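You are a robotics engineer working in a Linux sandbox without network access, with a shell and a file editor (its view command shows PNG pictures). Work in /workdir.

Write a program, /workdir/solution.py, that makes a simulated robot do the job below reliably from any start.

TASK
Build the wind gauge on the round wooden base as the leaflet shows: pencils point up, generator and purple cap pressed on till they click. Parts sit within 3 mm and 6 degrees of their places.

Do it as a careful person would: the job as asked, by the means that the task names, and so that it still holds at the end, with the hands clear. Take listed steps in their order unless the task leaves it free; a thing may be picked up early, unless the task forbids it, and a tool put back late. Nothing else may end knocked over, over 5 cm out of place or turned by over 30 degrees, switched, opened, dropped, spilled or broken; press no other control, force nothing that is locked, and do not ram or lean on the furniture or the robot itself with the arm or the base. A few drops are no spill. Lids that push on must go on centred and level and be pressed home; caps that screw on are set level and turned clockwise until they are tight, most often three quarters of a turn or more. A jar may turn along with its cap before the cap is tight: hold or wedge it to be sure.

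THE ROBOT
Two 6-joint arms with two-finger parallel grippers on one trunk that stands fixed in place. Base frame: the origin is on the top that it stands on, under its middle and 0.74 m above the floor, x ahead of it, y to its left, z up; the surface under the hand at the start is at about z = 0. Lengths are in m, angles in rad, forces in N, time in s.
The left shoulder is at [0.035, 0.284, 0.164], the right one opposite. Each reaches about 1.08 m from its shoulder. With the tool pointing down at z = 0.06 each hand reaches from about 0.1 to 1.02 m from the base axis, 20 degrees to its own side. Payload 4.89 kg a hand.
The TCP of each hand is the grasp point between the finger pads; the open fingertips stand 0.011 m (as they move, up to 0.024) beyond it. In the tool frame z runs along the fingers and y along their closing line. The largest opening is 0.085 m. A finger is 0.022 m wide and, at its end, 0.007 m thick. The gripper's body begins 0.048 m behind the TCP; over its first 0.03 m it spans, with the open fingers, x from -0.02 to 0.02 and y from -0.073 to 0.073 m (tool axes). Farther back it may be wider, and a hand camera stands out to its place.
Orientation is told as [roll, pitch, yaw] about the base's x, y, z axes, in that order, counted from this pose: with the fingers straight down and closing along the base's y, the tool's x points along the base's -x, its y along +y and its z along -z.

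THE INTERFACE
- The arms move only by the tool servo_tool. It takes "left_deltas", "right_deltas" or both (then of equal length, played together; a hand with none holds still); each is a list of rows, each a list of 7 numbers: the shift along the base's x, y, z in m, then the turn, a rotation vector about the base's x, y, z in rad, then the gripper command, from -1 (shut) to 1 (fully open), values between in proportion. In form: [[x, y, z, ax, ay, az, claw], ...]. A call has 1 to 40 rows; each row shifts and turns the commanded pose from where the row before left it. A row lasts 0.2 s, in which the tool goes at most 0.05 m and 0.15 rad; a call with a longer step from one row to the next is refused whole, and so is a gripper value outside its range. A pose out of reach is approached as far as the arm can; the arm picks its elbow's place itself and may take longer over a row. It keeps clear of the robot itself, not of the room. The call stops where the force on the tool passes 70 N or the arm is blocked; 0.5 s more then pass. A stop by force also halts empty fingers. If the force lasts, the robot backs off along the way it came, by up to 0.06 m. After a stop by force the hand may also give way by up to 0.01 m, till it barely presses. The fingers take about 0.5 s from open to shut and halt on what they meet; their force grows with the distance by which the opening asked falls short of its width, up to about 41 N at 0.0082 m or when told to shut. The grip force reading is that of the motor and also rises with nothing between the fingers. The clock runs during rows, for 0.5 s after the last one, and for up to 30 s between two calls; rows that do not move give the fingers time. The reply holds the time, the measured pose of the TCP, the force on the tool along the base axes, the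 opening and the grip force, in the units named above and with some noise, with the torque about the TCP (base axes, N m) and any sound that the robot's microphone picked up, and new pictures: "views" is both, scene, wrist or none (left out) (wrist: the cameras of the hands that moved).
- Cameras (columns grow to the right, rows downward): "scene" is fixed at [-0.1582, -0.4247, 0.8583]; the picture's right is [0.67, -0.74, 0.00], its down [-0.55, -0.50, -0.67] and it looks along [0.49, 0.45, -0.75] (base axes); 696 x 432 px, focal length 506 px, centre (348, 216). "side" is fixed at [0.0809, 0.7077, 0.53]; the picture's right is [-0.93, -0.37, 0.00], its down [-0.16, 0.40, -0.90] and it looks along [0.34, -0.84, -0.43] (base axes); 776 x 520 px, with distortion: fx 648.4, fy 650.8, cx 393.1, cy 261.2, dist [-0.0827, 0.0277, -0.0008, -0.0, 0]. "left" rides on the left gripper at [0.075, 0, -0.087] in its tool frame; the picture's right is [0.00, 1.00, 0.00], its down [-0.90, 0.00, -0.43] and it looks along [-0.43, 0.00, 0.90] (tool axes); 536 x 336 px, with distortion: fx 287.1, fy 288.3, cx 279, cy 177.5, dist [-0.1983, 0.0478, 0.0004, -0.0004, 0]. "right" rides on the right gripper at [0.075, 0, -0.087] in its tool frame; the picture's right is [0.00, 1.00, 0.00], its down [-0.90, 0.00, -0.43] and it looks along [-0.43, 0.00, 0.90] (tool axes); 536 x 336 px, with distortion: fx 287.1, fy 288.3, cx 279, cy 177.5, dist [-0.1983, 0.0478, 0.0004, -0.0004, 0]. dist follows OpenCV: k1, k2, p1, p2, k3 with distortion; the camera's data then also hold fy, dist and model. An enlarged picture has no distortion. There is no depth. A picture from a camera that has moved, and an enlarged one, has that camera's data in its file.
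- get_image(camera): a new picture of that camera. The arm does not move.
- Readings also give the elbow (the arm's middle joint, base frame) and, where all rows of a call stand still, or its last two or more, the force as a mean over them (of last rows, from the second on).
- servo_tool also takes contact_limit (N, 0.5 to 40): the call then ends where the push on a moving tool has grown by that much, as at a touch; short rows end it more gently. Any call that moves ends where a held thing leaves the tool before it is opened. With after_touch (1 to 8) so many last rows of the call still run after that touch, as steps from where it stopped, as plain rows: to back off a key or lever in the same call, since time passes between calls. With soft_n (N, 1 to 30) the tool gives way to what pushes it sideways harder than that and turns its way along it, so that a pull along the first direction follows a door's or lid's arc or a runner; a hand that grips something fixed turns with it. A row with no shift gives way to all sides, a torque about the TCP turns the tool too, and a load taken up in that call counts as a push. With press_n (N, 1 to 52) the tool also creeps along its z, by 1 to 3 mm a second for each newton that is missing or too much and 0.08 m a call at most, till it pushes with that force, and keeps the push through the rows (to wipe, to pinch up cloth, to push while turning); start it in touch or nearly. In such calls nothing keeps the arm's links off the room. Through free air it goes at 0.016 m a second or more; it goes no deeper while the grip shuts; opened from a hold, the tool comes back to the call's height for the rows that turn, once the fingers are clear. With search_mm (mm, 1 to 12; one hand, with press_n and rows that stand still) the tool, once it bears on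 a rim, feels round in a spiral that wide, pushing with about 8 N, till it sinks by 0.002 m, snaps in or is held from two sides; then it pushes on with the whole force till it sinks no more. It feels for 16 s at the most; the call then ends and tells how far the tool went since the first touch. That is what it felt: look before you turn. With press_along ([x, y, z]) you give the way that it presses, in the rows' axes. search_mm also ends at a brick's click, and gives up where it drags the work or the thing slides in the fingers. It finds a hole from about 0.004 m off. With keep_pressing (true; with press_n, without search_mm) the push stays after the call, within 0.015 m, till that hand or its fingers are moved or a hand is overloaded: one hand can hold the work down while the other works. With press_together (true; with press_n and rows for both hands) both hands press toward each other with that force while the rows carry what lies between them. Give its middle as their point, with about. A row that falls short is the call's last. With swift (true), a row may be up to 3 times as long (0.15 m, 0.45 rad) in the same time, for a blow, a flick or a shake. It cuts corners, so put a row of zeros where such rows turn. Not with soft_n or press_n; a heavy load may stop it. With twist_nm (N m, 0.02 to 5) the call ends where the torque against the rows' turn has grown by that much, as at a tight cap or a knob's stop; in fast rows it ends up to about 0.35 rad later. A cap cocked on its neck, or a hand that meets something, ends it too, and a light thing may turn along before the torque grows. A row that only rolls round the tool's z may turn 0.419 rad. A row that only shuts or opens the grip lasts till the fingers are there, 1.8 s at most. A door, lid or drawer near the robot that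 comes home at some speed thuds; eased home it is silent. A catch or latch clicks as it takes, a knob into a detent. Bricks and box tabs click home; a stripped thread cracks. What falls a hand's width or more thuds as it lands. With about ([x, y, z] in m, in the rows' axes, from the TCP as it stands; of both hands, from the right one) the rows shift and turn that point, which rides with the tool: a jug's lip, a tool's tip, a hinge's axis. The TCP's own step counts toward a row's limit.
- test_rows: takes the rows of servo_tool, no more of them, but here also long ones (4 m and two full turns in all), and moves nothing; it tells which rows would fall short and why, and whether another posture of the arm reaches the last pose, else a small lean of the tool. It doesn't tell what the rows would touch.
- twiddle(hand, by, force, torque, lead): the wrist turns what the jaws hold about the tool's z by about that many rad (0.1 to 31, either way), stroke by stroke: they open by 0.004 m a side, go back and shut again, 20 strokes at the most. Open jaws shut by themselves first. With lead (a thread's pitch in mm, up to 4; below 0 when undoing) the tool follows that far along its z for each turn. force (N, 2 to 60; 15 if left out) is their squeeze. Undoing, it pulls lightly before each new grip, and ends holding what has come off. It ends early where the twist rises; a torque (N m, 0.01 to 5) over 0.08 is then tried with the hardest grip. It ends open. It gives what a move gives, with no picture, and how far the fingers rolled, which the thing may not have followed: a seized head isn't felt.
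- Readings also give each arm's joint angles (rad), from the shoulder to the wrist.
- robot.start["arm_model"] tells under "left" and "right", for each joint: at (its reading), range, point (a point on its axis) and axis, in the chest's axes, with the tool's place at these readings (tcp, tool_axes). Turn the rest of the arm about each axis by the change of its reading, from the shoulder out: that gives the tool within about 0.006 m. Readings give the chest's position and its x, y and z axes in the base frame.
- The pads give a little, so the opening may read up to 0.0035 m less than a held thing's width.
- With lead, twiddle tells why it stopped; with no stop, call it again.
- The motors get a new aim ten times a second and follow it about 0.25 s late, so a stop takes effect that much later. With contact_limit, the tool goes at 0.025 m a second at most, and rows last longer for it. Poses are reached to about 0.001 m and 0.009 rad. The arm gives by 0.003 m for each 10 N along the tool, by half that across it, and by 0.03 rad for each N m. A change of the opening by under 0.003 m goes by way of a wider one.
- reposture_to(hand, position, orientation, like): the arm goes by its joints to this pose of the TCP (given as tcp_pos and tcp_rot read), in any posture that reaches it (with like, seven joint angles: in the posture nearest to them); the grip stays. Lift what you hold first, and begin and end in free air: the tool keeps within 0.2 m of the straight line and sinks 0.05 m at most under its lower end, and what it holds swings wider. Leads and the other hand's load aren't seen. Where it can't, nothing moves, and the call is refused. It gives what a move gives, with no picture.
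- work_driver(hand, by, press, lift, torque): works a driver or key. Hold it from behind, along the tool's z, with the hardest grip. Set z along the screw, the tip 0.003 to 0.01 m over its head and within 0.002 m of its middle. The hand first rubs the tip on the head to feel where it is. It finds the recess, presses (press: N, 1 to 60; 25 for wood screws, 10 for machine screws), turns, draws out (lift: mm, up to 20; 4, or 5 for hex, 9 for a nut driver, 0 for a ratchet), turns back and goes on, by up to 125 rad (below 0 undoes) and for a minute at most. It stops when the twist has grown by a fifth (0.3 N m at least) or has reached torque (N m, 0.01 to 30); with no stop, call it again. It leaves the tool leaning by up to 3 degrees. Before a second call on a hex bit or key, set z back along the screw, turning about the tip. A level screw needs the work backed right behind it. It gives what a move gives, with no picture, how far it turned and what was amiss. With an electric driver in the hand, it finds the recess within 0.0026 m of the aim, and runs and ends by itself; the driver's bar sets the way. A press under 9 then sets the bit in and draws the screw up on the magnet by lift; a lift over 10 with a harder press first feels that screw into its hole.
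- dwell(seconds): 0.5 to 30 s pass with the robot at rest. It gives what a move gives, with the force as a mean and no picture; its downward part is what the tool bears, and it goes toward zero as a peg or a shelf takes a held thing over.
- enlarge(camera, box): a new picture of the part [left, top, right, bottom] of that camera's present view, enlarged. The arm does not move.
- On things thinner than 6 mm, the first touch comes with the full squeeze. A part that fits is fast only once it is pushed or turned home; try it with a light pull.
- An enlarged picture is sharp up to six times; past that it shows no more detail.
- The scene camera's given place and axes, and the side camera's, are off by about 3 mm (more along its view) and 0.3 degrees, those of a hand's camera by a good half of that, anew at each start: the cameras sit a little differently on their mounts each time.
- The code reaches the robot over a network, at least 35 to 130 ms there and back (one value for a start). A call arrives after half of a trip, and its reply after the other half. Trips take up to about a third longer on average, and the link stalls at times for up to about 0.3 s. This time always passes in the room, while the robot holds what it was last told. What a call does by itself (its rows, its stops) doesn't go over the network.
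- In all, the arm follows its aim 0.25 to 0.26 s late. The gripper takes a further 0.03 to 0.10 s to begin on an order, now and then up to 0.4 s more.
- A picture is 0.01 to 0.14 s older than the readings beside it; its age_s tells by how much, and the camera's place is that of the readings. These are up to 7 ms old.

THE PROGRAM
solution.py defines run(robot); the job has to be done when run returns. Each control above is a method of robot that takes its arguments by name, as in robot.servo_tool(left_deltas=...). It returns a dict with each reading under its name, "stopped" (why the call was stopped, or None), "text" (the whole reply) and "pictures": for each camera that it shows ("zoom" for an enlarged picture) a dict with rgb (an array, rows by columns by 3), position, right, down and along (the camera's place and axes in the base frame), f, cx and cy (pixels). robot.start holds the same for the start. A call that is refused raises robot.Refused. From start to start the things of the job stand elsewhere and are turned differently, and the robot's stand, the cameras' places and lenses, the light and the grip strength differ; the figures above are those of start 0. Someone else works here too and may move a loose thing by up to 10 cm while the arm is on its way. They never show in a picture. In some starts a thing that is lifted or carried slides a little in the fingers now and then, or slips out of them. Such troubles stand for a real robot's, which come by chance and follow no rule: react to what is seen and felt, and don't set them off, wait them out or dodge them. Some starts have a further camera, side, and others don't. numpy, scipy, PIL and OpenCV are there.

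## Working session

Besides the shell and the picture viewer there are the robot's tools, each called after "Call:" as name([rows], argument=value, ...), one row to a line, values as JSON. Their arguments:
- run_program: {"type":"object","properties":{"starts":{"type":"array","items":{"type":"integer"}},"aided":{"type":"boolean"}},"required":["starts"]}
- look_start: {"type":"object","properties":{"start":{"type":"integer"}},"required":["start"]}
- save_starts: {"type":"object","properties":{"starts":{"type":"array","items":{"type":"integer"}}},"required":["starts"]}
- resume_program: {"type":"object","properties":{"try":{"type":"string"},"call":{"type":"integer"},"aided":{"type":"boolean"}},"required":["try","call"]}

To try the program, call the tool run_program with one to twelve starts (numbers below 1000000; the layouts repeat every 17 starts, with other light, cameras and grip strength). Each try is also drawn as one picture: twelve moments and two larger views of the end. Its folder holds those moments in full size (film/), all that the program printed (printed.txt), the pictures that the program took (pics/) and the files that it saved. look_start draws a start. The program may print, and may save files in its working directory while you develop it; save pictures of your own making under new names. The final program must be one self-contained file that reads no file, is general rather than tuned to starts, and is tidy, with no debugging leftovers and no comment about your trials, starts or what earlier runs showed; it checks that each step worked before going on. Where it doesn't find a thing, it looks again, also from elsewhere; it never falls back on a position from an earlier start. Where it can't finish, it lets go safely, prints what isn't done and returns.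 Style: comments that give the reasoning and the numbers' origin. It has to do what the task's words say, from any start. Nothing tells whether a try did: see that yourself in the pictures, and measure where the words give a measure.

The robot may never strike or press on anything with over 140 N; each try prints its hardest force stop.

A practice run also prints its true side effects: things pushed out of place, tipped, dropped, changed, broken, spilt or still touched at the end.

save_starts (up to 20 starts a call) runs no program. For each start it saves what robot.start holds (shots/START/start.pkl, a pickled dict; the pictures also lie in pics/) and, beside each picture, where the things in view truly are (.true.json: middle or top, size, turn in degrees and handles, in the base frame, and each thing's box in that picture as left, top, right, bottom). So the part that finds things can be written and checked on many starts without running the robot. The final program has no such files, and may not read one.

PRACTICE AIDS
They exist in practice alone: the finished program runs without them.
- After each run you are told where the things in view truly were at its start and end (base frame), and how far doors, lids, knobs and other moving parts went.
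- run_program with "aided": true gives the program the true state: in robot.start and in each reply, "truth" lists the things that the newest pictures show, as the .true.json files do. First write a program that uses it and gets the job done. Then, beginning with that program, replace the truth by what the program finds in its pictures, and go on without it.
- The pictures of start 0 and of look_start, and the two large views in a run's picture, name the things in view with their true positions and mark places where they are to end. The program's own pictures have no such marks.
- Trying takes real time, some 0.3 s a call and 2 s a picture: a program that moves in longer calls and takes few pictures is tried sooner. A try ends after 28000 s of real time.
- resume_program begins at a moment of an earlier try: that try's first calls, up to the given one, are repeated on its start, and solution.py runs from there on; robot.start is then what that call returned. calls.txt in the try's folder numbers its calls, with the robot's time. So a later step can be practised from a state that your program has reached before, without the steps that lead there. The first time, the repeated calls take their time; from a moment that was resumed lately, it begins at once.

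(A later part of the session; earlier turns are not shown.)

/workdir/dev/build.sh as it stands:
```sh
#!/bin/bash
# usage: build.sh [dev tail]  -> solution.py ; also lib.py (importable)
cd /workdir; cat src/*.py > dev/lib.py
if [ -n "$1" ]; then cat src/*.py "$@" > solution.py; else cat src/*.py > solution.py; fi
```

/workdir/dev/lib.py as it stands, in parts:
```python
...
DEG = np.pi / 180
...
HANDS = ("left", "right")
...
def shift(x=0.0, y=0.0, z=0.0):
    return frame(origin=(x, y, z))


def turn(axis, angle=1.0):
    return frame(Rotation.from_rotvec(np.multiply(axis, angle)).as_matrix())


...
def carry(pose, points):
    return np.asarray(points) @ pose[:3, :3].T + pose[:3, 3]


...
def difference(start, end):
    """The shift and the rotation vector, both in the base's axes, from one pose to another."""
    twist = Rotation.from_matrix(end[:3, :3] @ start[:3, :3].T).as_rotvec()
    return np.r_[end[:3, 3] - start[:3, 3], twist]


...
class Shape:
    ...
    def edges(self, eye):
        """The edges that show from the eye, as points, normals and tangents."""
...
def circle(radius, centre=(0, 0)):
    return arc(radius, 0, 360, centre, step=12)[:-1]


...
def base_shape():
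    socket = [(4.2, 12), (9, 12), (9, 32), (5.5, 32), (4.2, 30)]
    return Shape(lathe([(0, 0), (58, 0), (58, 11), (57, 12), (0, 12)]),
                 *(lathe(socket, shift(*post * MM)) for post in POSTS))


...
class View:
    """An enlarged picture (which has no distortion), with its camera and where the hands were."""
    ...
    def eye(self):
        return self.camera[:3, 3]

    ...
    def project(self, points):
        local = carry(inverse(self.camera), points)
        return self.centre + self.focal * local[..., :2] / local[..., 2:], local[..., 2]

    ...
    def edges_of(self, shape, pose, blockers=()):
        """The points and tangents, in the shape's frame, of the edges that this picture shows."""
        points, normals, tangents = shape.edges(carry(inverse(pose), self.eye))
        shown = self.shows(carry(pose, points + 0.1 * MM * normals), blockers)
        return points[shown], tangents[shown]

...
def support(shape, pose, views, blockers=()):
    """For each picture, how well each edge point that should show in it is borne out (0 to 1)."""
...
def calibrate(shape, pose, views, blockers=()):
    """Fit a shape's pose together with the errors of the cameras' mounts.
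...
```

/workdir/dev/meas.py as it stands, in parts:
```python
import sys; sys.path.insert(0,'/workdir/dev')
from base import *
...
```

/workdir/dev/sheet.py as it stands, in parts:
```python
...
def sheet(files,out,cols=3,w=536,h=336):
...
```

```bash
cd /workdir && cat src/45_vision.py src/50_rig.py dev/t_collect.py
```

```text
# --------------------------------------------------------------------------------------------
# Measuring in pictures

def camera_frame(picture):
    axes = Rotation.from_matrix(np.c_[picture["right"], picture["down"], picture["along"]])
    return frame(axes.as_matrix(), picture["position"])


def sample(image, pixels):
    """The image's values at an array [rows, columns, 2] of pixel positions."""
    return cv2.remap(image, np.float32(pixels), None, cv2.INTER_LINEAR, borderMode=cv2.BORDER_REPLICATE)


class View:
    """An enlarged picture (which has no distortion), with its camera and where the hands were."""

    def __init__(self, picture, hand, mount_error, hands):
        self.rgb = np.float32(picture["rgb"])
        self.hand, self.hands = hand, hands
        self.told = camera_frame(picture)
        self.camera = self.told @ mount_error
        # The given centre counts from the picture's corner, array indices from a pixel's middle.
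        self.focal, self.centre = picture["f"], np.array([picture["cx"], picture["cy"]]) - 0.5

    @property
    def eye(self):
        return self.camera[:3, 3]

    @cached_property
    def slopes(self):
        """The colours' gradients along x and y, relative to the brightness there."""
        smooth = cv2.GaussianBlur(self.rgb, (0, 0), 1.0)
        scale = 8 * (cv2.GaussianBlur(smooth.max(2), (0, 0), 6) + 40)[..., None]
        return [cv2.Sobel(smooth, -1, dx, 1 - dx) / scale for dx in (1, 0)]

    def project(self, points):
        local = carry(inverse(self.camera), points)
        return self.centre + self.focal * local[..., :2] / local[..., 2:], local[..., 2]

    def rays(self, pixels):
        flat = (np.asarray(pixels) - self.centre) / self.focal
        return unit(np.concatenate([flat, np.ones_like(flat[..., :1])], -1) @ self.camera[:3, :3].T)

    def on_level(self, pixels, height):
        """The points at that height which the pixels show."""
        rays = self.rays(pixels)
        return self.eye + rays * ((height - self.eye[2]) / rays[..., 2:])

    def shows(self, points, blockers=()):
        """Which of the points are in the picture, and hidden neither by a hand nor by a blocker."""
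        pixels, depths = self.project(points)
        shown = (depths > 0) & np.all((pixels > 3) & (pixels < np.subtract(self.rgb.shape[1::-1], 4)), 1)
        for tool, opening in self.hands:
            middles, halves = (v[:6] for v in gripper_boxes(opening))
            middles, halves = np.r_[middles, middles * (1, -1, 1)], np.r_[halves, halves] + 0.3 * MM
            local = carry(inverse(tool), points)[:, None]
            ways = carry(inverse(tool), self.eye) - local + 1e-12
            ends = np.stack([middles - halves - local, middles + halves - local]) / ways
            enter, leave = ends.min(0).max(-1), ends.max(0).min(-1)
            shown &= ~np.any((enter < leave) & (leave > 0) & (enter < 0.9), 1)
        for thing in blockers:
            if shown.any():
                back = inverse(thing.pose)
                shown[shown] = ~thing.shape.hides(carry(back, points[shown]), carry(back, self.eye))
        return shown

    def edges_of(self, shape, pose, blockers=()):
        """The points and tangents, in the shape's frame, of the edges that this picture shows."""
        points, normals, tangents = shape.edges(carry(inverse(pose), self.eye))
        shown = self.shows(carry(pose, points + 0.1 * MM * normals), blockers)
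        return points[shown], tangents[shown]

    def match(self, points, tangents, reach):
        """Seek each model edge within reach in the picture, across its direction.

        Returns how far off it is found (in metres at its distance), how clear it is there
        (0 to 1), and the direction in space in which that offset counts.
        """
        pixels, depths = self.project(points)
        along = unit(self.project(points + 0.1 * MM * tangents)[0] - pixels)
        across = along[:, ::-1] * (1, -1)
        span = max(reach * self.focal / np.median(depths), 2.0)
        steps = np.linspace(-span, span, 2 * int(np.ceil(span)) + 3)
        dx, dy = (sample(slope, pixels[:, None] + steps[:, None] * across[:, None]) for slope in self.slopes)
        rise, skew = (length(dx * way[:, :1, None] + dy * way[:, 1:, None]) for way in (across, along))
        before, here, after = rise[:, :-2], rise[:, 1:-1], rise[:, 2:]
        offsets = steps[1:-1] + (steps[1] - steps[0]) * np.clip(
            (before - after) / np.minimum(2 * (before - 2 * here + after), -1e-9), -0.5, 0.5)
        excess = np.maximum(here - 1.5 * skew[:, 1:-1] - 0.004, 0)  # 0.004 is the grain's share
        clear = excess / (excess + 0.015) * ((here > before) & (here >= after))
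        best = np.arange(len(points)), np.argmax(clear * np.exp(-2 * (offsets / span) ** 2), 1)
        flat = (pixels - self.centre) / self.focal
        ways = np.c_[across, -np.sum(across * flat, 1)] @ self.camera[:3, :3].T
        return offsets[best] * depths / self.focal, clear[best], ways


def stiffness(shifts, turns, axes=np.eye(3)):
    """How firmly a pose is known, from the spreads of its shifts and turns along the given axes."""
    both = np.kron(np.eye(2), axes)
    return both @ np.diag(1 / np.r_[np.ones(3) * shifts, np.ones(3) * turns] ** 2) @ both.T


LOOSE = stiffness(0.02, 0.5)
EDGE_SPREAD = 0.4 * MM  # taken as one edge point's error; neighbours err together, hence so large


def edge_equations(view, pose, points, tangents, reach):
    """Weighted linear equations for the step that brings the edges onto the picture's."""
    points = carry(pose, points)
    offsets, clear, ways = view.match(points, tangents @ pose[:3, :3].T, reach)
    weights = np.sqrt(clear / (1 + (3 * offsets / reach) ** 2)) / EDGE_SPREAD
    return points, ways * weights[:, None], offsets * weights


def fit(shape, pose, views, reach=3 * MM, firmness=LOOSE, blockers=()):
    """The pose near the given one at which the shape's edges lie on the pictures' edges."""
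    prior = pose
    for stage, width in enumerate(np.geomspace(max(reach, 0.6 * MM), 0.6 * MM, 10)):
        if stage % 4 == 0:
            seen = [(view, *view.edges_of(shape, pose, blockers)) for view in views]
        left, right = firmness.copy(), firmness @ difference(pose, prior)
        for view, points, tangents in seen:
            if len(points):
                points, ways, offsets = edge_equations(view, pose, points, tangents, width)
                rows = np.c_[ways, np.cross(points - pose[:3, 3], ways)]
                left, right = left + rows.T @ rows, right + rows.T @ offsets
        # The damping holds what the edges don't tell, such as a round part's turn about its axis.
        pose = moved(pose, np.linalg.solve(left + stiffness(0.002, 0.05), right))
    return pose


def support(shape, pose, views, blockers=()):
    """For each picture, how well each edge point that should show in it is borne out (0 to 1)."""
    found = []
    for view in views:
        points, tangents = view.edges_of(shape, pose, blockers)
        if len(points) == 0:
            found.append(np.zeros(0))
            continue
        points = carry(pose, points)
        offsets, clear, _ = view.match(points, tangents @ pose[:3, :3].T, 0.8 * MM)
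        slack = 0.25 * MM + 0.7 * view.project(points)[1] / view.focal
        found.append(np.minimum(2 * clear, 1) * np.exp(-0.5 * (offsets / slack) ** 2))
    return found


def calibrate(shape, pose, views, blockers=()):
    """Fit a shape's pose together with the errors of the cameras' mounts.

    A mount's error turns with its hand while the shape stays, so pictures from many sides
    tell them apart. Corrects the views; returns the pose and the errors.
    """
    errors = {hand: np.eye(4) for hand in HANDS}
    # The robot's notes put a hand camera's error at about 2 mm and 0.2 degrees.
    firmness = np.diag(np.r_[np.diag(LOOSE), np.tile(np.diag(stiffness(0.002, 0.2 * DEG)), 2)])
    alone = []
    for view in views:  # each picture first gets a pose of its own, to match its edges from
        view.camera = view.told
        alone.append(fit(shape, pose, [view], 6 * MM, stiffness(0.004, 0.5 * DEG), blockers))
    for stage, reach in enumerate(np.geomspace(1.5 * MM, 0.5 * MM, 8)):
        left = firmness.copy()
        right = firmness @ np.concatenate([np.zeros(6)] + [difference(errors[h], np.eye(4)) for h in HANDS])
        for view, own in zip(views, alone):
            start = own if stage < 2 else pose
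            local, tangents = view.edges_of(shape, start, blockers)
            if len(local):
                points, ways, offsets = edge_equations(view, start, local, tangents, reach)
                offsets = offsets + np.sum(ways * (points - carry(pose, local)), 1)
                rows = np.zeros((len(points), 18))
                rows[:, :6] = np.c_[ways, np.cross(points - pose[:3, 3], ways)]
                first = 6 + 6 * HANDS.index(view.hand)
                axes = view.told[:3, :3]
                rows[:, first:first + 6] = -np.c_[ways @ axes, np.cross(points - view.eye, ways) @ axes]
                left, right = left + rows.T @ rows, right + rows.T @ offsets
        step = np.linalg.solve(left, right).reshape(3, 6)
        pose = moved(pose, step[0])
        errors = {hand: moved(errors[hand], change) for hand, change in zip(HANDS, step[1:])}
        for view in views:
            view.camera = view.told @ errors[view.hand]
    return pose, errors


# --------------------------------------------------------------------------------------------
# The room

MAT_TOP = 0.012


def block(x0, x1, y0, y1, z0, z1):
    """A box along the axes, as the pose of its middle and its half sizes."""
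    return (shift((x0 + x1) / 2, (y0 + y1) / 2, (z0 + z1) / 2),
            np.array([x1 - x0, y1 - y0, z1 - z0]) / 2)


# The robot's camera mast, in the base frame; measured in the fixed cameras' pictures.
MAST = [block(-0.08, 0.08, -0.045, 0.045, 0, 0.12), block(-0.22, -0.08, -0.08, 0.08, 0.74, 0.92),
        (shift(-0.08, 0, 0.44) @ turn(Y, -13 * DEG), np.array([0.025, 0.025, 0.36]))]

# The furniture, from the foot of the tower, which is fixed to the bench; measured likewise.
FURNITURE = [block(0.055, 0.5, -1, 1, 0.645, 0.9),          # shelf with its lamp
             block(0.055, 0.5, -0.76, -0.55, 0.44, 0.7),    # its brackets
             block(0.055, 0.5, 0.67, 0.74, 0.44, 0.7),
             block(0.405, 0.6, -1, 1, -1, 1),               # back wall
             block(-1, 1, -1, -0.745, -1, 1),               # side wall
             block(-0.145, 0.205, -0.74, -0.465, 0, 0.09),  # bin
             block(-0.155, 0.07, 0.347, 0.74, 0, 0.03),     # tray
             block(-0.13, 0.05, 0.42, 0.72, 0, 0.06),       # the cloths in it
             block(0.17, 0.4, 0.45, 0.74, 0, 0.08),         # goggles
             block(0.2, 0.4, -0.74, -0.55, 0, 0.025)]       # calculator


class Boxes:
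    """Obstacles as boxes."""

    def __init__(self, boxes):
        self.unplace = np.array([inverse(pose) for pose, _ in boxes])
        self.halves = np.array([half for _, half in boxes])

    def distance(self, points):
        points = np.asarray(points)
        local = (points.reshape(-1, 3) @ self.unplace[:, :3, :3].reshape(-1, 3).T
                 ).reshape(*points.shape[:-1], -1, 3) + self.unplace[:, :3, 3]
        return box_distance(local, self.halves).min(-1)


# --------------------------------------------------------------------------------------------
# Moving the arms

def other(hand):
    return HANDS[hand == "left"]


def line(start, end, step=0.01):
    """Poses along the straight way from start to end, without the start."""
    way = difference(start, end)
    count = int(np.ceil(max(length(way[:3]) / step, length(way[3:]) / (4 * step), 1e-6)))
    return [moved(start, way * i / count) for i in range(1, count + 1)]


class Rig:
    """Both arms with their readings, their paths through the room and their cameras."""
    MARGIN = 0.02  # kept on the way, since the arms lag and cut corners
    LEAST = 0.004  # kept where they stop

    def __init__(self, robot, world):
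        self.robot, self.world, self.reading = robot, world, robot.start
        self.arms = {hand: Arm(robot.start, hand) for hand in HANDS}
        self.claws = dict.fromkeys(HANDS, 1.0)
        self.loads = dict.fromkeys(HANDS)  # (thing, its pose in the tool frame)
        self.mounts = {hand: inverse(self.pose(hand)) @ camera_frame(robot.start["pictures"][hand])
                       for hand in HANDS}
        self.mount_errors = {hand: np.eye(4) for hand in HANDS}
        self.random = np.random.default_rng(0)

    # Readings

    def pose(self, hand):
        axes = Rotation.from_euler("xyz", self.reading[hand + "_tcp_rot"]).as_matrix()
        return frame(axes @ TOOL_DOWN, self.reading[hand + "_tcp_pos"])

    def posture(self, hand):
        return np.delete(self.reading[hand + "_joint angles"], 2)

    def opening(self, hand):
        return self.reading[hand + "_opening"]

    def note(self, reading):
        """Keep a reading; what the hands hold goes along with them."""
        self.reading = reading
        for hand, load in self.loads.items():
            if load:
                load[0].pose = self.pose(hand) @ load[1]
        return reading

    def rest(self, seconds=0.5):
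        return self.note(self.robot.dwell(seconds=seconds))

    def force(self, hand):
        """The mean force on the tool at rest."""
        return np.array(self.rest()[hand + "_mean force"])

    # Plain moves

    def play(self, hand, poses, pause=0, **options):
        """Take a hand through the poses, a row for each. Tells why it stopped early, if it did."""
        poses = [self.pose(hand), *poses]
        steps = [difference(*pair) for pair in zip(poses, poses[1:])] + [np.zeros(6)] * pause
        rows = [[*map(float, step), self.claws[hand]] for step in steps]
        for first in range(0, len(rows), 40):
            self.note(self.robot.servo_tool(**{hand + "_deltas": rows[first:first + 40]}, **options))
            if self.reading["stopped"]:
                return self.reading["stopped"]
        return None

    def slide(self, hand, pose, step=0.01, **options):
        """A straight move, by so much a row."""
        return self.play(hand, line(self.pose(hand), pose, step), **options)

    def set_fingers(self, hand, opening):
        self.claws[hand] = float(np.clip(2 * opening / FULL_OPENING - 1, -1, 1))
        self.play(hand, [], pause=3)

    # Clearance

    def balls(self, hand, postures):
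        """The balls round an arm and round what it holds."""
        centres, radii = self.arms[hand].balls(postures)
        if not self.loads[hand]:
            return centres, radii
        thing, held = self.loads[hand]
        middles = self.arms[hand].tool(postures) @ np.r_[carry(held, thing.shape.middle), 1]
        return (np.concatenate([centres, middles[:, None, :3]], 1),
                np.r_[radii, length(thing.shape.half)])

    def obstacles(self, with_things=True):
        held = [load[0] for load in self.loads.values() if load]
        things = [thing for thing in self.world.things if with_things and thing not in held]
        return Boxes(self.world.furniture() + [thing.box() for thing in things])

    def clearance(self, hand, postures, obstacles, beside=None):
        """For each posture, the least gap to the room, the arm itself and the other arm.

        Unless the other arm's posture is given, only its base counts.
        """
        postures = np.reshape(postures, (-1, 6))
        gaps = np.full(len(postures), -1.0)
        valid = ~np.isnan(postures[:, 0])
        if valid.any():
            centres, radii = self.balls(hand, postures[valid])
            bare = len(Arm.HAND_BALLS) + Arm.LINK_BALLS
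            own = self.arms[hand].own_clearance(centres[:, :bare], radii[:bare])
            # The shoulder has no choice but to swing a few millimetres over the bench's things.
            far, reach = centres[:, Arm.COLUMN.stop:], radii[Arm.COLUMN.stop:]
            room = np.minimum(obstacles.distance(far), far[..., 2] - MAT_TOP) - reach
            room[:, :Arm.SHOULDER_BALLS] += self.MARGIN
            near, sizes = self.balls(other(hand), self.posture(other(hand)) if beside is None else beside)
            part = Arm.COLUMN if beside is None else slice(None)
            gaps[valid] = np.min([own, room.min(1),
                                  ball_gap((centres, radii), (near[:, part], sizes[part]))], 0)
        return gaps

    def sight_gap(self, hand, postures, sights, part=slice(None)):
        """For each posture, how far an arm keeps from the lines of sight (eye, spot)."""
        if not len(sights):
            return np.ones(len(postures))
        points = np.concatenate([np.linspace(eye, spot, 10)[2:] for eye, spot in sights])
        centres, radii = self.arms[hand].balls(postures)
        return ball_gap((centres[:, part], radii[part]), (points[None], np.zeros(len(points))))

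    # Paths

    def sweep(self, hand, start, end):
        """Postures on the straight way between two, and how far the hand has gone at each."""
        postures = np.linspace(start, end, int(np.abs(end - start).max() / 0.04) + 2)
        centres = self.arms[hand].balls(postures)[0]
        return postures, np.r_[0, np.cumsum(length(np.diff(centres, axis=0)).max(1))]

    def route(self, hand, start, goal, beside):
        """A clear path as a list of postures: straight, or by way of one or two others."""
        arm, obstacles = self.arms[hand], self.obstacles()
        ends = self.clearance(hand, [start, goal], obstacles, beside)
        stops = [start, goal]
        for rise, pose in itertools.product((0.04, 0.08, 0.14, 0.2), arm.tool([start, goal])):
            stops += [arm.joints(shift(z=rise) @ pose)[0], arm.joints(pose @ shift(z=-rise))[0]]
        stops += list(np.clip(np.linspace(start, goal, 60)
                              + self.random.normal(0, (0.35, 0.25, 0.25, 0.3, 0.25, 0.3), (60, 6)),
                              *Arm.LIMITS.T))
        stops = np.array(stops)
        roomy = self.clearance(hand, stops[2:], obstacles, beside) > self.MARGIN
        stops = stops[np.r_[True, True, roomy]]

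        @lru_cache(None)
        def clear(i, j):
            postures, gone = self.sweep(hand, stops[i], stops[j])
            needed = np.full(len(gone), self.MARGIN)
            if i == 0:  # a tight start or end may be left or neared by degrees
                needed = np.minimum(needed, ends[0] - 0.002 + 0.1 * gone)
            if j == 1:
                needed = np.minimum(needed, ends[1] - 0.002 + 0.1 * (gone[-1] - gone))
            return np.all(self.clearance(hand, postures, obstacles, beside) >= needed)

        ways = range(2, len(stops))
        paths = [(0, 1)] + [(0, i, 1) for i in ways] + [(0, *ij, 1) for ij in itertools.permutations(ways, 2)]
        apart = length((stops[:, None] - stops) * (1, 1, 1, 0.5, 0.5, 0.25)) + 0.05
        for path in sorted(paths, key=lambda path: sum(apart[path[:-1], path[1:]])):
            if clear.cache_info().misses > 250:
                break
            if clear(*path[:2]) and clear(*path[-2:]) and (len(path) < 4 or clear(*path[1:3])):
                return stops[list(path)]
        return None

    def follow(self, hand, path):
        """Drive along a path of postures, at up to 0.03 m and 0.12 rad a row."""
        arm, poses = self.arms[hand], []
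        for start, end in zip(path, path[1:]):
            fine = arm.tool(np.linspace(start, end, 41))
            steps = np.array([difference(*pair) for pair in zip(fine, fine[1:])])
            rows = np.r_[0, np.cumsum(np.max([length(steps[:, :3]) / 0.03, length(steps[:, 3:]) / 0.12,
                                              np.full(40, np.abs(end - start).max() / 40 / 0.13)], 0))]
            # Easing into each corner keeps the lagging arm on the path.
            marks = np.r_[np.linspace(0, max(rows[-1] - 0.4, 0), int(rows[-1]) + 2)[1:], rows[-1]]
            shares = np.interp(marks, rows, np.linspace(0, 1, 41))
            poses += list(arm.tool(start + shares[:, None] * (end - start)))
        stopped = self.play(hand, poses, pause=2)
        miss = difference(self.pose(hand), poses[-1])
        if stopped or length(miss[:3]) > 0.012 or length(miss[3:]) > 0.06:
            raise Setback(f"the {hand} arm fell short of its goal: {stopped}")

    def retreats(self, hand):
        """Postures with the hand well above the bench and pointing down, nearest first."""
        now = self.posture(hand)
        bends = (-0.6, 2.25), (-0.55, 1.85), (-0.15, 1.85), (-0.75, 1.6)
        postures = np.array([(pan, lift, elbow, lift + elbow, np.pi / 2, now[5])
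                             for pan in np.arange(-150, 76, 15) * DEG for lift, elbow in bends])
        postures = postures[self.clearance(hand, postures, self.obstacles()) > self.MARGIN]
        return postures[np.argsort(length((postures - now) * (1, 1, 1, 0.3, 0.3, 0)))]

    def aside(self, hand, busy, sights=()):
        """A posture that leaves room for the other arm's postures and its lines of sight, or None."""
        postures = np.r_[[self.posture(hand)], self.retreats(hand)]
        centres, radii = self.balls(other(hand), busy)
        gaps = ball_gap(self.balls(hand, postures),
                        (centres.reshape(1, -1, 3), np.tile(radii, len(centres))))
        in_sight = self.sight_gap(hand, postures, sights) < 0.005
        for fit in (gaps > 1.5 * self.MARGIN) & ~in_sight, gaps > 1.5 * self.MARGIN, gaps > self.LEAST:
            if fit.any():
                return postures[np.argmax(fit)]
        return None

    def travel(self, goals):
        """Take both arms to their goal postures, one after the other."""
        orders = [[(hand, goals[hand]) for hand in order] for order in (list(goals), list(goals)[::-1])]
        for (first, goal), then in list(orders):  # or one steps back while the other passes
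            step_back = self.aside(first, self.sweep(then[0], self.posture(then[0]), then[1])[0][::4])
            if step_back is not None:
                orders.append([(first, step_back), then, (first, goal)])
        for order in orders:
            now, paths = {hand: self.posture(hand) for hand in HANDS}, []
            for hand, goal in order:
                if np.abs(goal - now[hand]).max() > 0.004:
                    paths.append((hand, self.route(hand, now[hand], goal, now[other(hand)])))
                    if paths[-1][1] is None:
                        break
                    now[hand] = goal
            else:
                for hand, path in paths:
                    self.follow(hand, path)
                return
        raise Setback("there is no clear path for the arms")

    def go(self, hand, pose, later=(), sights=()):
        """Take a hand to a pose, with the other arm out of the way of that and of the later poses."""
        postures = self.arms[hand].joints([pose, *later])
        aside = None if np.isnan(postures).any() else self.aside(other(hand), postures, sights)
        if aside is None:
            raise Setback(f"the {hand} hand has no room there")
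        self.travel({other(hand): aside, hand: postures[0]})

    # Cameras

    def aim(self, hand, spot, way, distance, roll):
        """The tool pose whose camera sees the spot from that way, above the open fingers' tips."""
        sight = self.mounts[hand][:3, :3] @ unit([0, -0.22, 1])
        axes = swing(-Z, -way) @ turn(Z, roll) @ swing(TOOL_DOWN @ sight, -Z) @ frame(TOOL_DOWN)
        return shift(*(spot + distance * way)) @ axes @ shift(*-self.mounts[hand][:3, 3])

    def snap(self, hand, points):
        """An enlarged picture that takes in the points, as far as the camera sees them."""
        lens = self.robot.start["pictures"][hand]
        local = carry(inverse(self.pose(hand) @ self.mounts[hand]), points)
        flat = local[:, :2] / np.maximum(local[:, 2:], 0.01)
        squares = np.minimum(np.sum(flat ** 2, 1, keepdims=True), 2)
        k1, k2 = lens.get("dist", (0, 0))[:2]
        pixels = (lens["cx"], lens["cy"]) + lens["f"] * flat * (1 + k1 * squares + k2 * squares ** 2)
        size = np.array(lens["rgb"].shape[1::-1])
        low, high = np.clip([pixels.min(0), pixels.max(0)], 0, size)
        half = np.maximum((high - low) / 2, size / 12)  # six times is the sharpest
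        middle = np.clip((low + high) / 2, half, size - half)
        box = [int(v) for v in np.round(np.r_[middle - half, middle + half])]
        picture = self.robot.enlarge(camera=hand, box=box)["pictures"]["zoom"]
        hands = [(self.pose(each), self.opening(each)) for each in HANDS]
        return View(picture, hand, self.mount_errors[hand], hands)

    def viewpoints(self, hand, spot, ways, distances, rolls=np.arange(8) * 45 * DEG):
        """Reachable postures from which a hand sees the spot, with each one's way and eye."""
        options = list(itertools.product(ways, distances, rolls))
        postures = self.arms[hand].joints([self.aim(hand, spot, *option) for option in options])
        roomy = self.clearance(hand, postures, self.obstacles()) > self.MARGIN
        return [(posture, way, spot + distance * way)
                for posture, (way, distance, _), fits in zip(postures, options, roomy) if fits]

    def effort(self, hand, posture):
        """How far a posture is from the present one and from a relaxed wrist."""
        strain = abs(posture[4] - np.pi / 2) + abs(posture[1] + posture[2] - posture[3])
        return length((posture - self.posture(hand)) * (1, 1, 1, 0.5, 0.5, 0.25)) + 0.3 * strain

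    def face(self, spot, ways, distances, watch, hands=HANDS):
        """Bring a camera to see the points to watch, along one of the ways. Returns its hand."""
        options = []
        for hand in hands:
            for posture, _, eye in self.viewpoints(hand, spot, ways, distances):
                sights = [(eye, point) for point in watch]
                hidden = self.sight_gap(hand, [posture], sights, Arm.INNER)[0] < 0
                options.append((self.effort(hand, posture) + 5 * hidden, hand, posture, sights))
        for _, hand, posture, sights in sorted(options, key=lambda option: option[0])[:12]:
            aside = self.aside(other(hand), [posture], sights)
            if aside is not None:
                self.travel({other(hand): aside, hand: posture})
                self.rest()
                return hand
        raise Setback("no camera can get a view of that spot")


import pickle,time
SZ={}
class TW:
    def __init__(s,truth):
        b=[t for t in truth if t['name']=='tower base']
        if b: s.o=np.array([*b[0]['centre'][:2],0])
        else:
            p=min([t['centre'] for t in truth if t['name']=='half pencil']); s.o=np.array([p[0]+0.065,p[1]-0.115,0])
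        s.things=[]
    def furniture(s):
        return MAST+[(shift(*s.o)@p,h) for p,h in FURNITURE+[block(-0.1,0.07,-0.07,0.14,0,0.11),block(-0.25,0.2,-0.4,0.4,0,0.075),(shift(0.155,0,0)@turn(Y,30*DEG)@shift(0.05,0,0.15),np.array([0.05,0.31,0.16]))]]
def ball(c,r): return np.array(c)+r*np.r_[np.eye(3),-np.eye(3)]
def tilted(tilt,az): return np.array([np.sin(tilt)*np.cos(az),np.sin(tilt)*np.sin(az),np.cos(tilt)])
def run(robot):
    truth=robot.start['truth']
    w=TW(truth); rig=Rig(robot,w); out=[]; t0=time.time()
    def keep(tag,v): v.rgb=np.uint8(v.rgb); out.append((tag,v.__dict__)); print(tag,v.hand,v.rgb.shape,round(v.focal),'t',rig.reading['time'],round(time.time()-t0),'leant' in rig.reading['text'])
    c=w.o+[0,0,0.035]
    for hand in HANDS:
        for tilt,az,d,roll in [(0,0,0.22,0),(0,0,0.3,np.pi/2),(0.6,np.pi,0.22,0),(0.6,np.pi/2,0.22,-np.pi/2),(0.6,-np.pi/2,0.22,np.pi/2),(0.1,0,0.22,-np.pi/2)]:
            try:
                rig.go(hand,rig.aim(hand,c,tilted(tilt,az),d,roll)); rig.rest()
                keep(('cal',c),rig.snap(hand,ball(c,0.062)))
            except Setback as e: print('fail',hand,tilt,az,e)
    T=[(t['name'],np.array(t['centre']),max(t['size'])*0.62+0.004) for t in truth if t['name'] in('rotor hub','tower deck','locking disc','small generator','spindle cap')]
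    T+=[('pencil',np.array([0.27,0.07,0.056]),0.055),('sleeve',np.array([0.205,0.123,0.032]),0.03),('scoop',np.array([0.241,-0.291,0.019]),0.045),('stand',np.array([0.35,-0.17,0.02]),0.06),('peg',np.array([0.325,0.1,0.02]),0.07)]
    for name,c,r in T:
        for tilt,azs in [(0,[0]),(0.9,np.arange(4)*0.6+0.6),(1.15,-np.arange(5)*0.6-0.6)]:
            try:
                hand=rig.face(c,[tilted(tilt,az) for az in azs],[0.2,0.25,0.32],[c])
                keep((name,c),rig.snap(hand,ball(c,r)))
            except Setback as e: print('fail',name,tilt,e)
    pickle.dump((out,truth),open('views.pkl','wb'))
```

```bash
cd /workdir && cat dev/meas.py dev/sheet.py && cat > dev/ld.py <<'EOF'
import sys,pickle,time
sys.path.insert(0,'/workdir/dev')
from lib import *
from PIL import Image
from sheet import sheet
def loadviews(path):
    out,truth=pickle.load(open(path,'rb'))[:2]
    res=[]
    for tag,d in out:
        v=View.__new__(View); v.__dict__.update({k:x for k,x in d.items() if k!='slopes'}); v.rgb=np.float32(v.rgb); res.append((tag,v))
    return res,truth
def overlay(view,items,scale=2,crop=None,blockers=(),sup=False):
    img=cv2.resize(np.uint8(view.rgb),None,fx=scale,fy=scale,interpolation=cv2.INTER_CUBIC)
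    allp=[]
    for shape,pose in items:
        pts,tg=view.edges_of(shape,pose,blockers)
        if not len(pts): continue
        px=view.project(carry(pose,pts))[0]
        s=support(shape,pose,[view],blockers)[0] if sup else np.zeros(len(px))
        allp.append(px)
        for p,q in zip(px,s):
            c=(255,0,0) if q<0.4 else (0,255,0)
            cv2.circle(img,tuple(np.int32(((p+0.5)*scale-0.5)*16)),12,c,-1,cv2.LINE_AA,4)
    if crop and allp:
        allp=np.concatenate(allp); lo=np.maximum((allp.min(0)-crop)*scale,0).astype(int); hi=((allp.max(0)+crop)*scale).astype(int)
        img=img[lo[1]:hi[1],lo[0]:hi[0]]
    return img
EOF
dev/build.sh dev/t_collect.py; cat > /tmp/a.py <<'EOF'
from ld import *
V,truth=loadviews('runs/010_start0/views.pkl')
for i,(tag,v) in enumerate(V): print(i,tag[0],v.hand,v.rgb.shape,round(v.focal),np.round(v.eye,3))
sheet([np.uint8(v.rgb) for t,v in V if t[0]=='cal'],'/tmp/o.png',4,480,300)
for t in truth: print(t)
EOF
PYTHONPATH=dev python /tmp/a.py | cut -c1-220
```

```text
import sys; sys.path.insert(0,'/workdir/dev')
from base import *
from sheet import sheet
def ortho(pic,c,ex,ey,half,n=660,grid=0.005):
    c=np.array(c,float);ex=np.array(ex,float);ey=np.array(ey,float)
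    t=(np.arange(n)-(n-1)/2)/n*2*half
    P=c+t[None,:,None]*ex-t[:,None,None]*ey
    uv=project(pic,P.reshape(-1,3)).reshape(n,n,2).astype(np.float32)
    im=cv2.remap(pic['rgb'][:,:,::-1].copy(),uv[...,0],uv[...,1],cv2.INTER_CUBIC)
    if grid:
      k=int(half/grid)
      o=im.copy()
      for i in range(-k,k+1):
        p=int(round(i*grid/(2*half)*n+(n-1)/2))
        cv2.line(o,(p,0),(p,n),(255,255,0),1);cv2.line(o,(0,p),(n,p),(255,255,0),1)
      im=cv2.addWeighted(im,0.7,o,0.3,0)
      for i in range(-k,k+1):
        p=int(round(i*grid/(2*half)*n+(n-1)/2))
        cv2.putText(im,'%d'%round(i*grid*1000),(p+1,10),0,0.35,(0,255,255),1);cv2.putText(im,'%d'%round(-i*grid*1000),(0,p-1),0,0.35,(0,255,255),1)
    return im
def L(f): return pickle.load(open(f+'.pkl','rb'))
def ax(deg): a=math.radians(deg); return np.array([math.cos(a),math.sin(a),0]),np.array([-math.sin(a),math.cos(a),0])
def ray(pic,uv):
    K=np.array([[pic['f'],0,pic['cx']],[0,pic.get('fy',pic['f']),pic['cy']],[0,0,1]])
    x,y=cv2.undistortPoints(np.array([[uv]],float),K,np.array(pic.get('dist',np.zeros(5)),float))[0,0]
    d=x*pic['right']+y*pic['down']+pic['along']; return np.array(pic['position']),d/np.linalg.norm(d)
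def tri(rs):
    A=sum(np.eye(3)-np.outer(d,d) for o,d in rs); b=sum((np.eye(3)-np.outer(d,d))@o for o,d in rs); return np.linalg.solve(A,b)
def hit(r,k,v): o,d=r; return o+d*(v-o[k])/d[k]
import sys,cv2,numpy as np,os
def sheet(files,out,cols=3,w=536,h=336):
    ims=[]
    for f in files:
        i=cv2.imread(f) if isinstance(f,str) else f
        s=min(w/i.shape[1],h/i.shape[0]); 
        if abs(s-1)>0.02: i=cv2.resize(i,None,fx=s,fy=s,interpolation=cv2.INTER_AREA if s<1 else cv2.INTER_CUBIC)
        c=np.zeros((h,w,3),np.uint8); i=i[:h,:w]; c[:i.shape[0],:i.shape[1]]=i
        if isinstance(f,str): cv2.putText(c,os.path.basename(f)[:-4],(3,14),0,0.5,(0,255,255),1)
        ims.append(c)
    while len(ims)%cols: ims.append(np.zeros((h,w,3),np.uint8))
    cv2.imwrite(out,np.vstack([np.hstack(ims[i:i+cols]) for i in range(0,len(ims),cols)]))
if __name__=='__main__':
    sheet(sys.argv[3:],sys.argv[1],int(sys.argv[2]))Traceback (most recent call last):
  File "/tmp/a.py", line 1, in <module>
    from ld import *
  File "/workdir/dev/ld.py", line 3, in <module>
    from lib import *
  File "/workdir/dev/lib.py", line 14, in <module>
    import cv2
ModuleNotFoundError: No module named 'cv2'
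```

```bash
cd /workdir && cat > /tmp/a.py <<'EOF'
from ld import *
V,truth=loadviews('runs/010_start0/views.pkl')
t=time.time(); B=base_shape(); print('shape',time.time()-t,len(B.points),len(B.creases[0]))
cal=[v for t,v in V if t[0]=='cal']
pose=shift(0.335,-0.045,0.012)@turn(Z,-90*DEG)
t=time.time(); e=B.edges(np.array([0.1,0.1,0.2])); print('edges',time.time()-t,len(e[0]))
t=time.time(); p,err=calibrate(B,pose,cal); print('cal',time.time()-t)
print(np.round(difference(pose,p)*1000,2))
for h in HANDS: print(h,np.round(difference(np.eye(4),err[h])*np.r_[[1000]*3,[57.3]*3],3))
show([overlay(cal[i],[(B,p)],3,crop=10,sup=True) for i in (0,2,9,7)],cols=2,w=900,h=700)
EOF
dev/py /tmp/a.py
```

```text
shape 0.06345891952514648 13893 1698
edges 0.010446310043334961 1440
cal 2.5334088802337646
[ 0.14  0.45  1.12 -2.26  3.63 -4.9 ]
left [-0.99  -5.331 21.944  0.326  0.562  0.177]
right [ 3.6500e+00 -1.1776e+01  2.3795e+01 -1.0320e+00 -7.3300e-01 -1.7000e-02]
```

View /tmp/o.png

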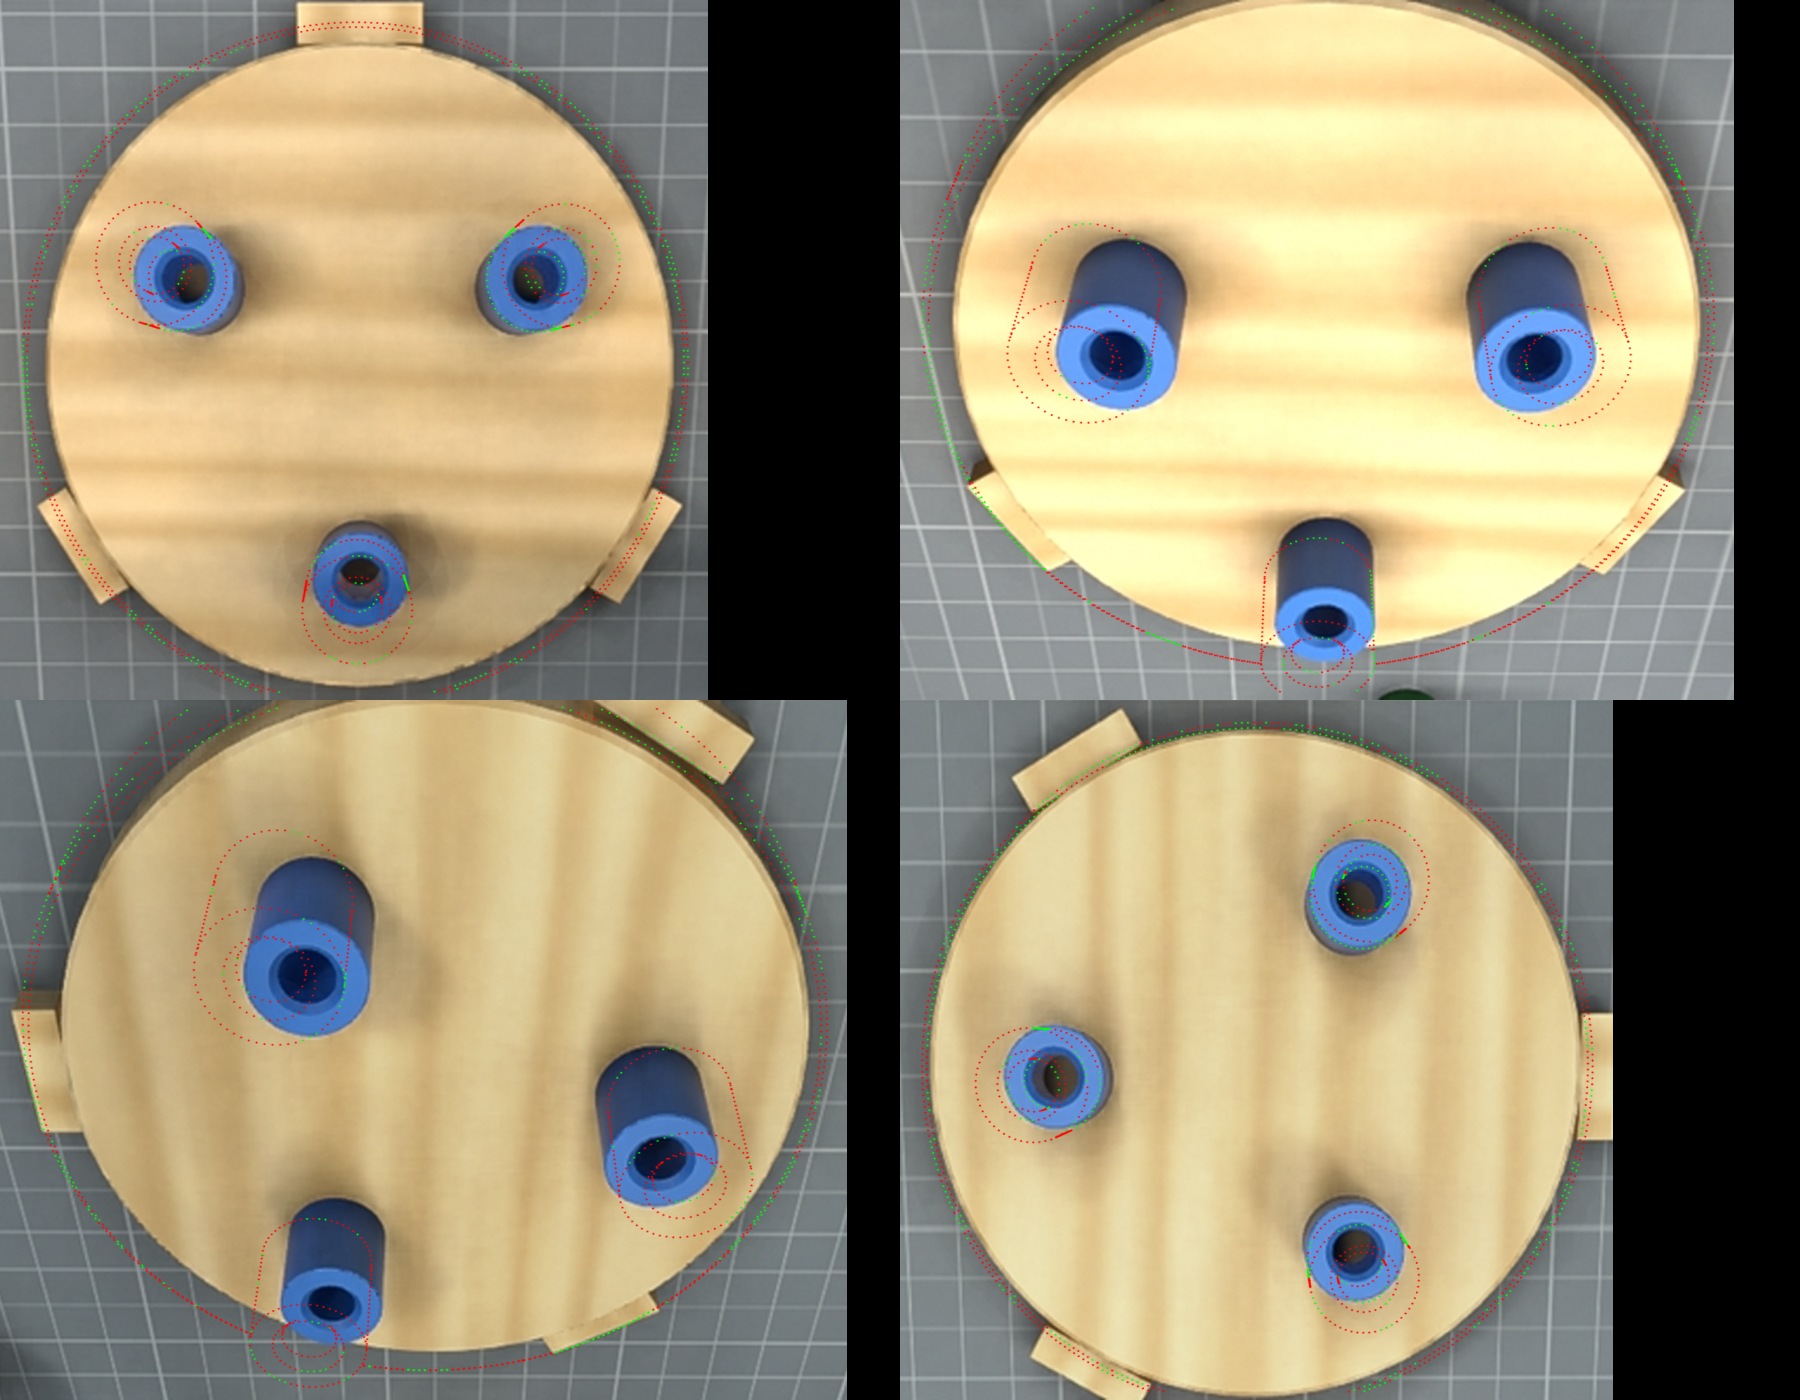

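```bash
cd /workdir && cat > /tmp/a.py <<'EOF'
from ld import *
V,truth=loadviews('runs/010_start0/views.pkl')
B=base_shape()
cal=[v for t,v in V if t[0]=='cal']
p=pose=shift(0.335,-0.045,0.012)@turn(Z,-90*DEG)
show([overlay(cal[i],[(B,p)],3,crop=20,sup=True) for i in (0,2,9,7)],cols=2,w=800,h=600)
EOF
dev/py /tmp/a.py
```

```text
(no output)
```

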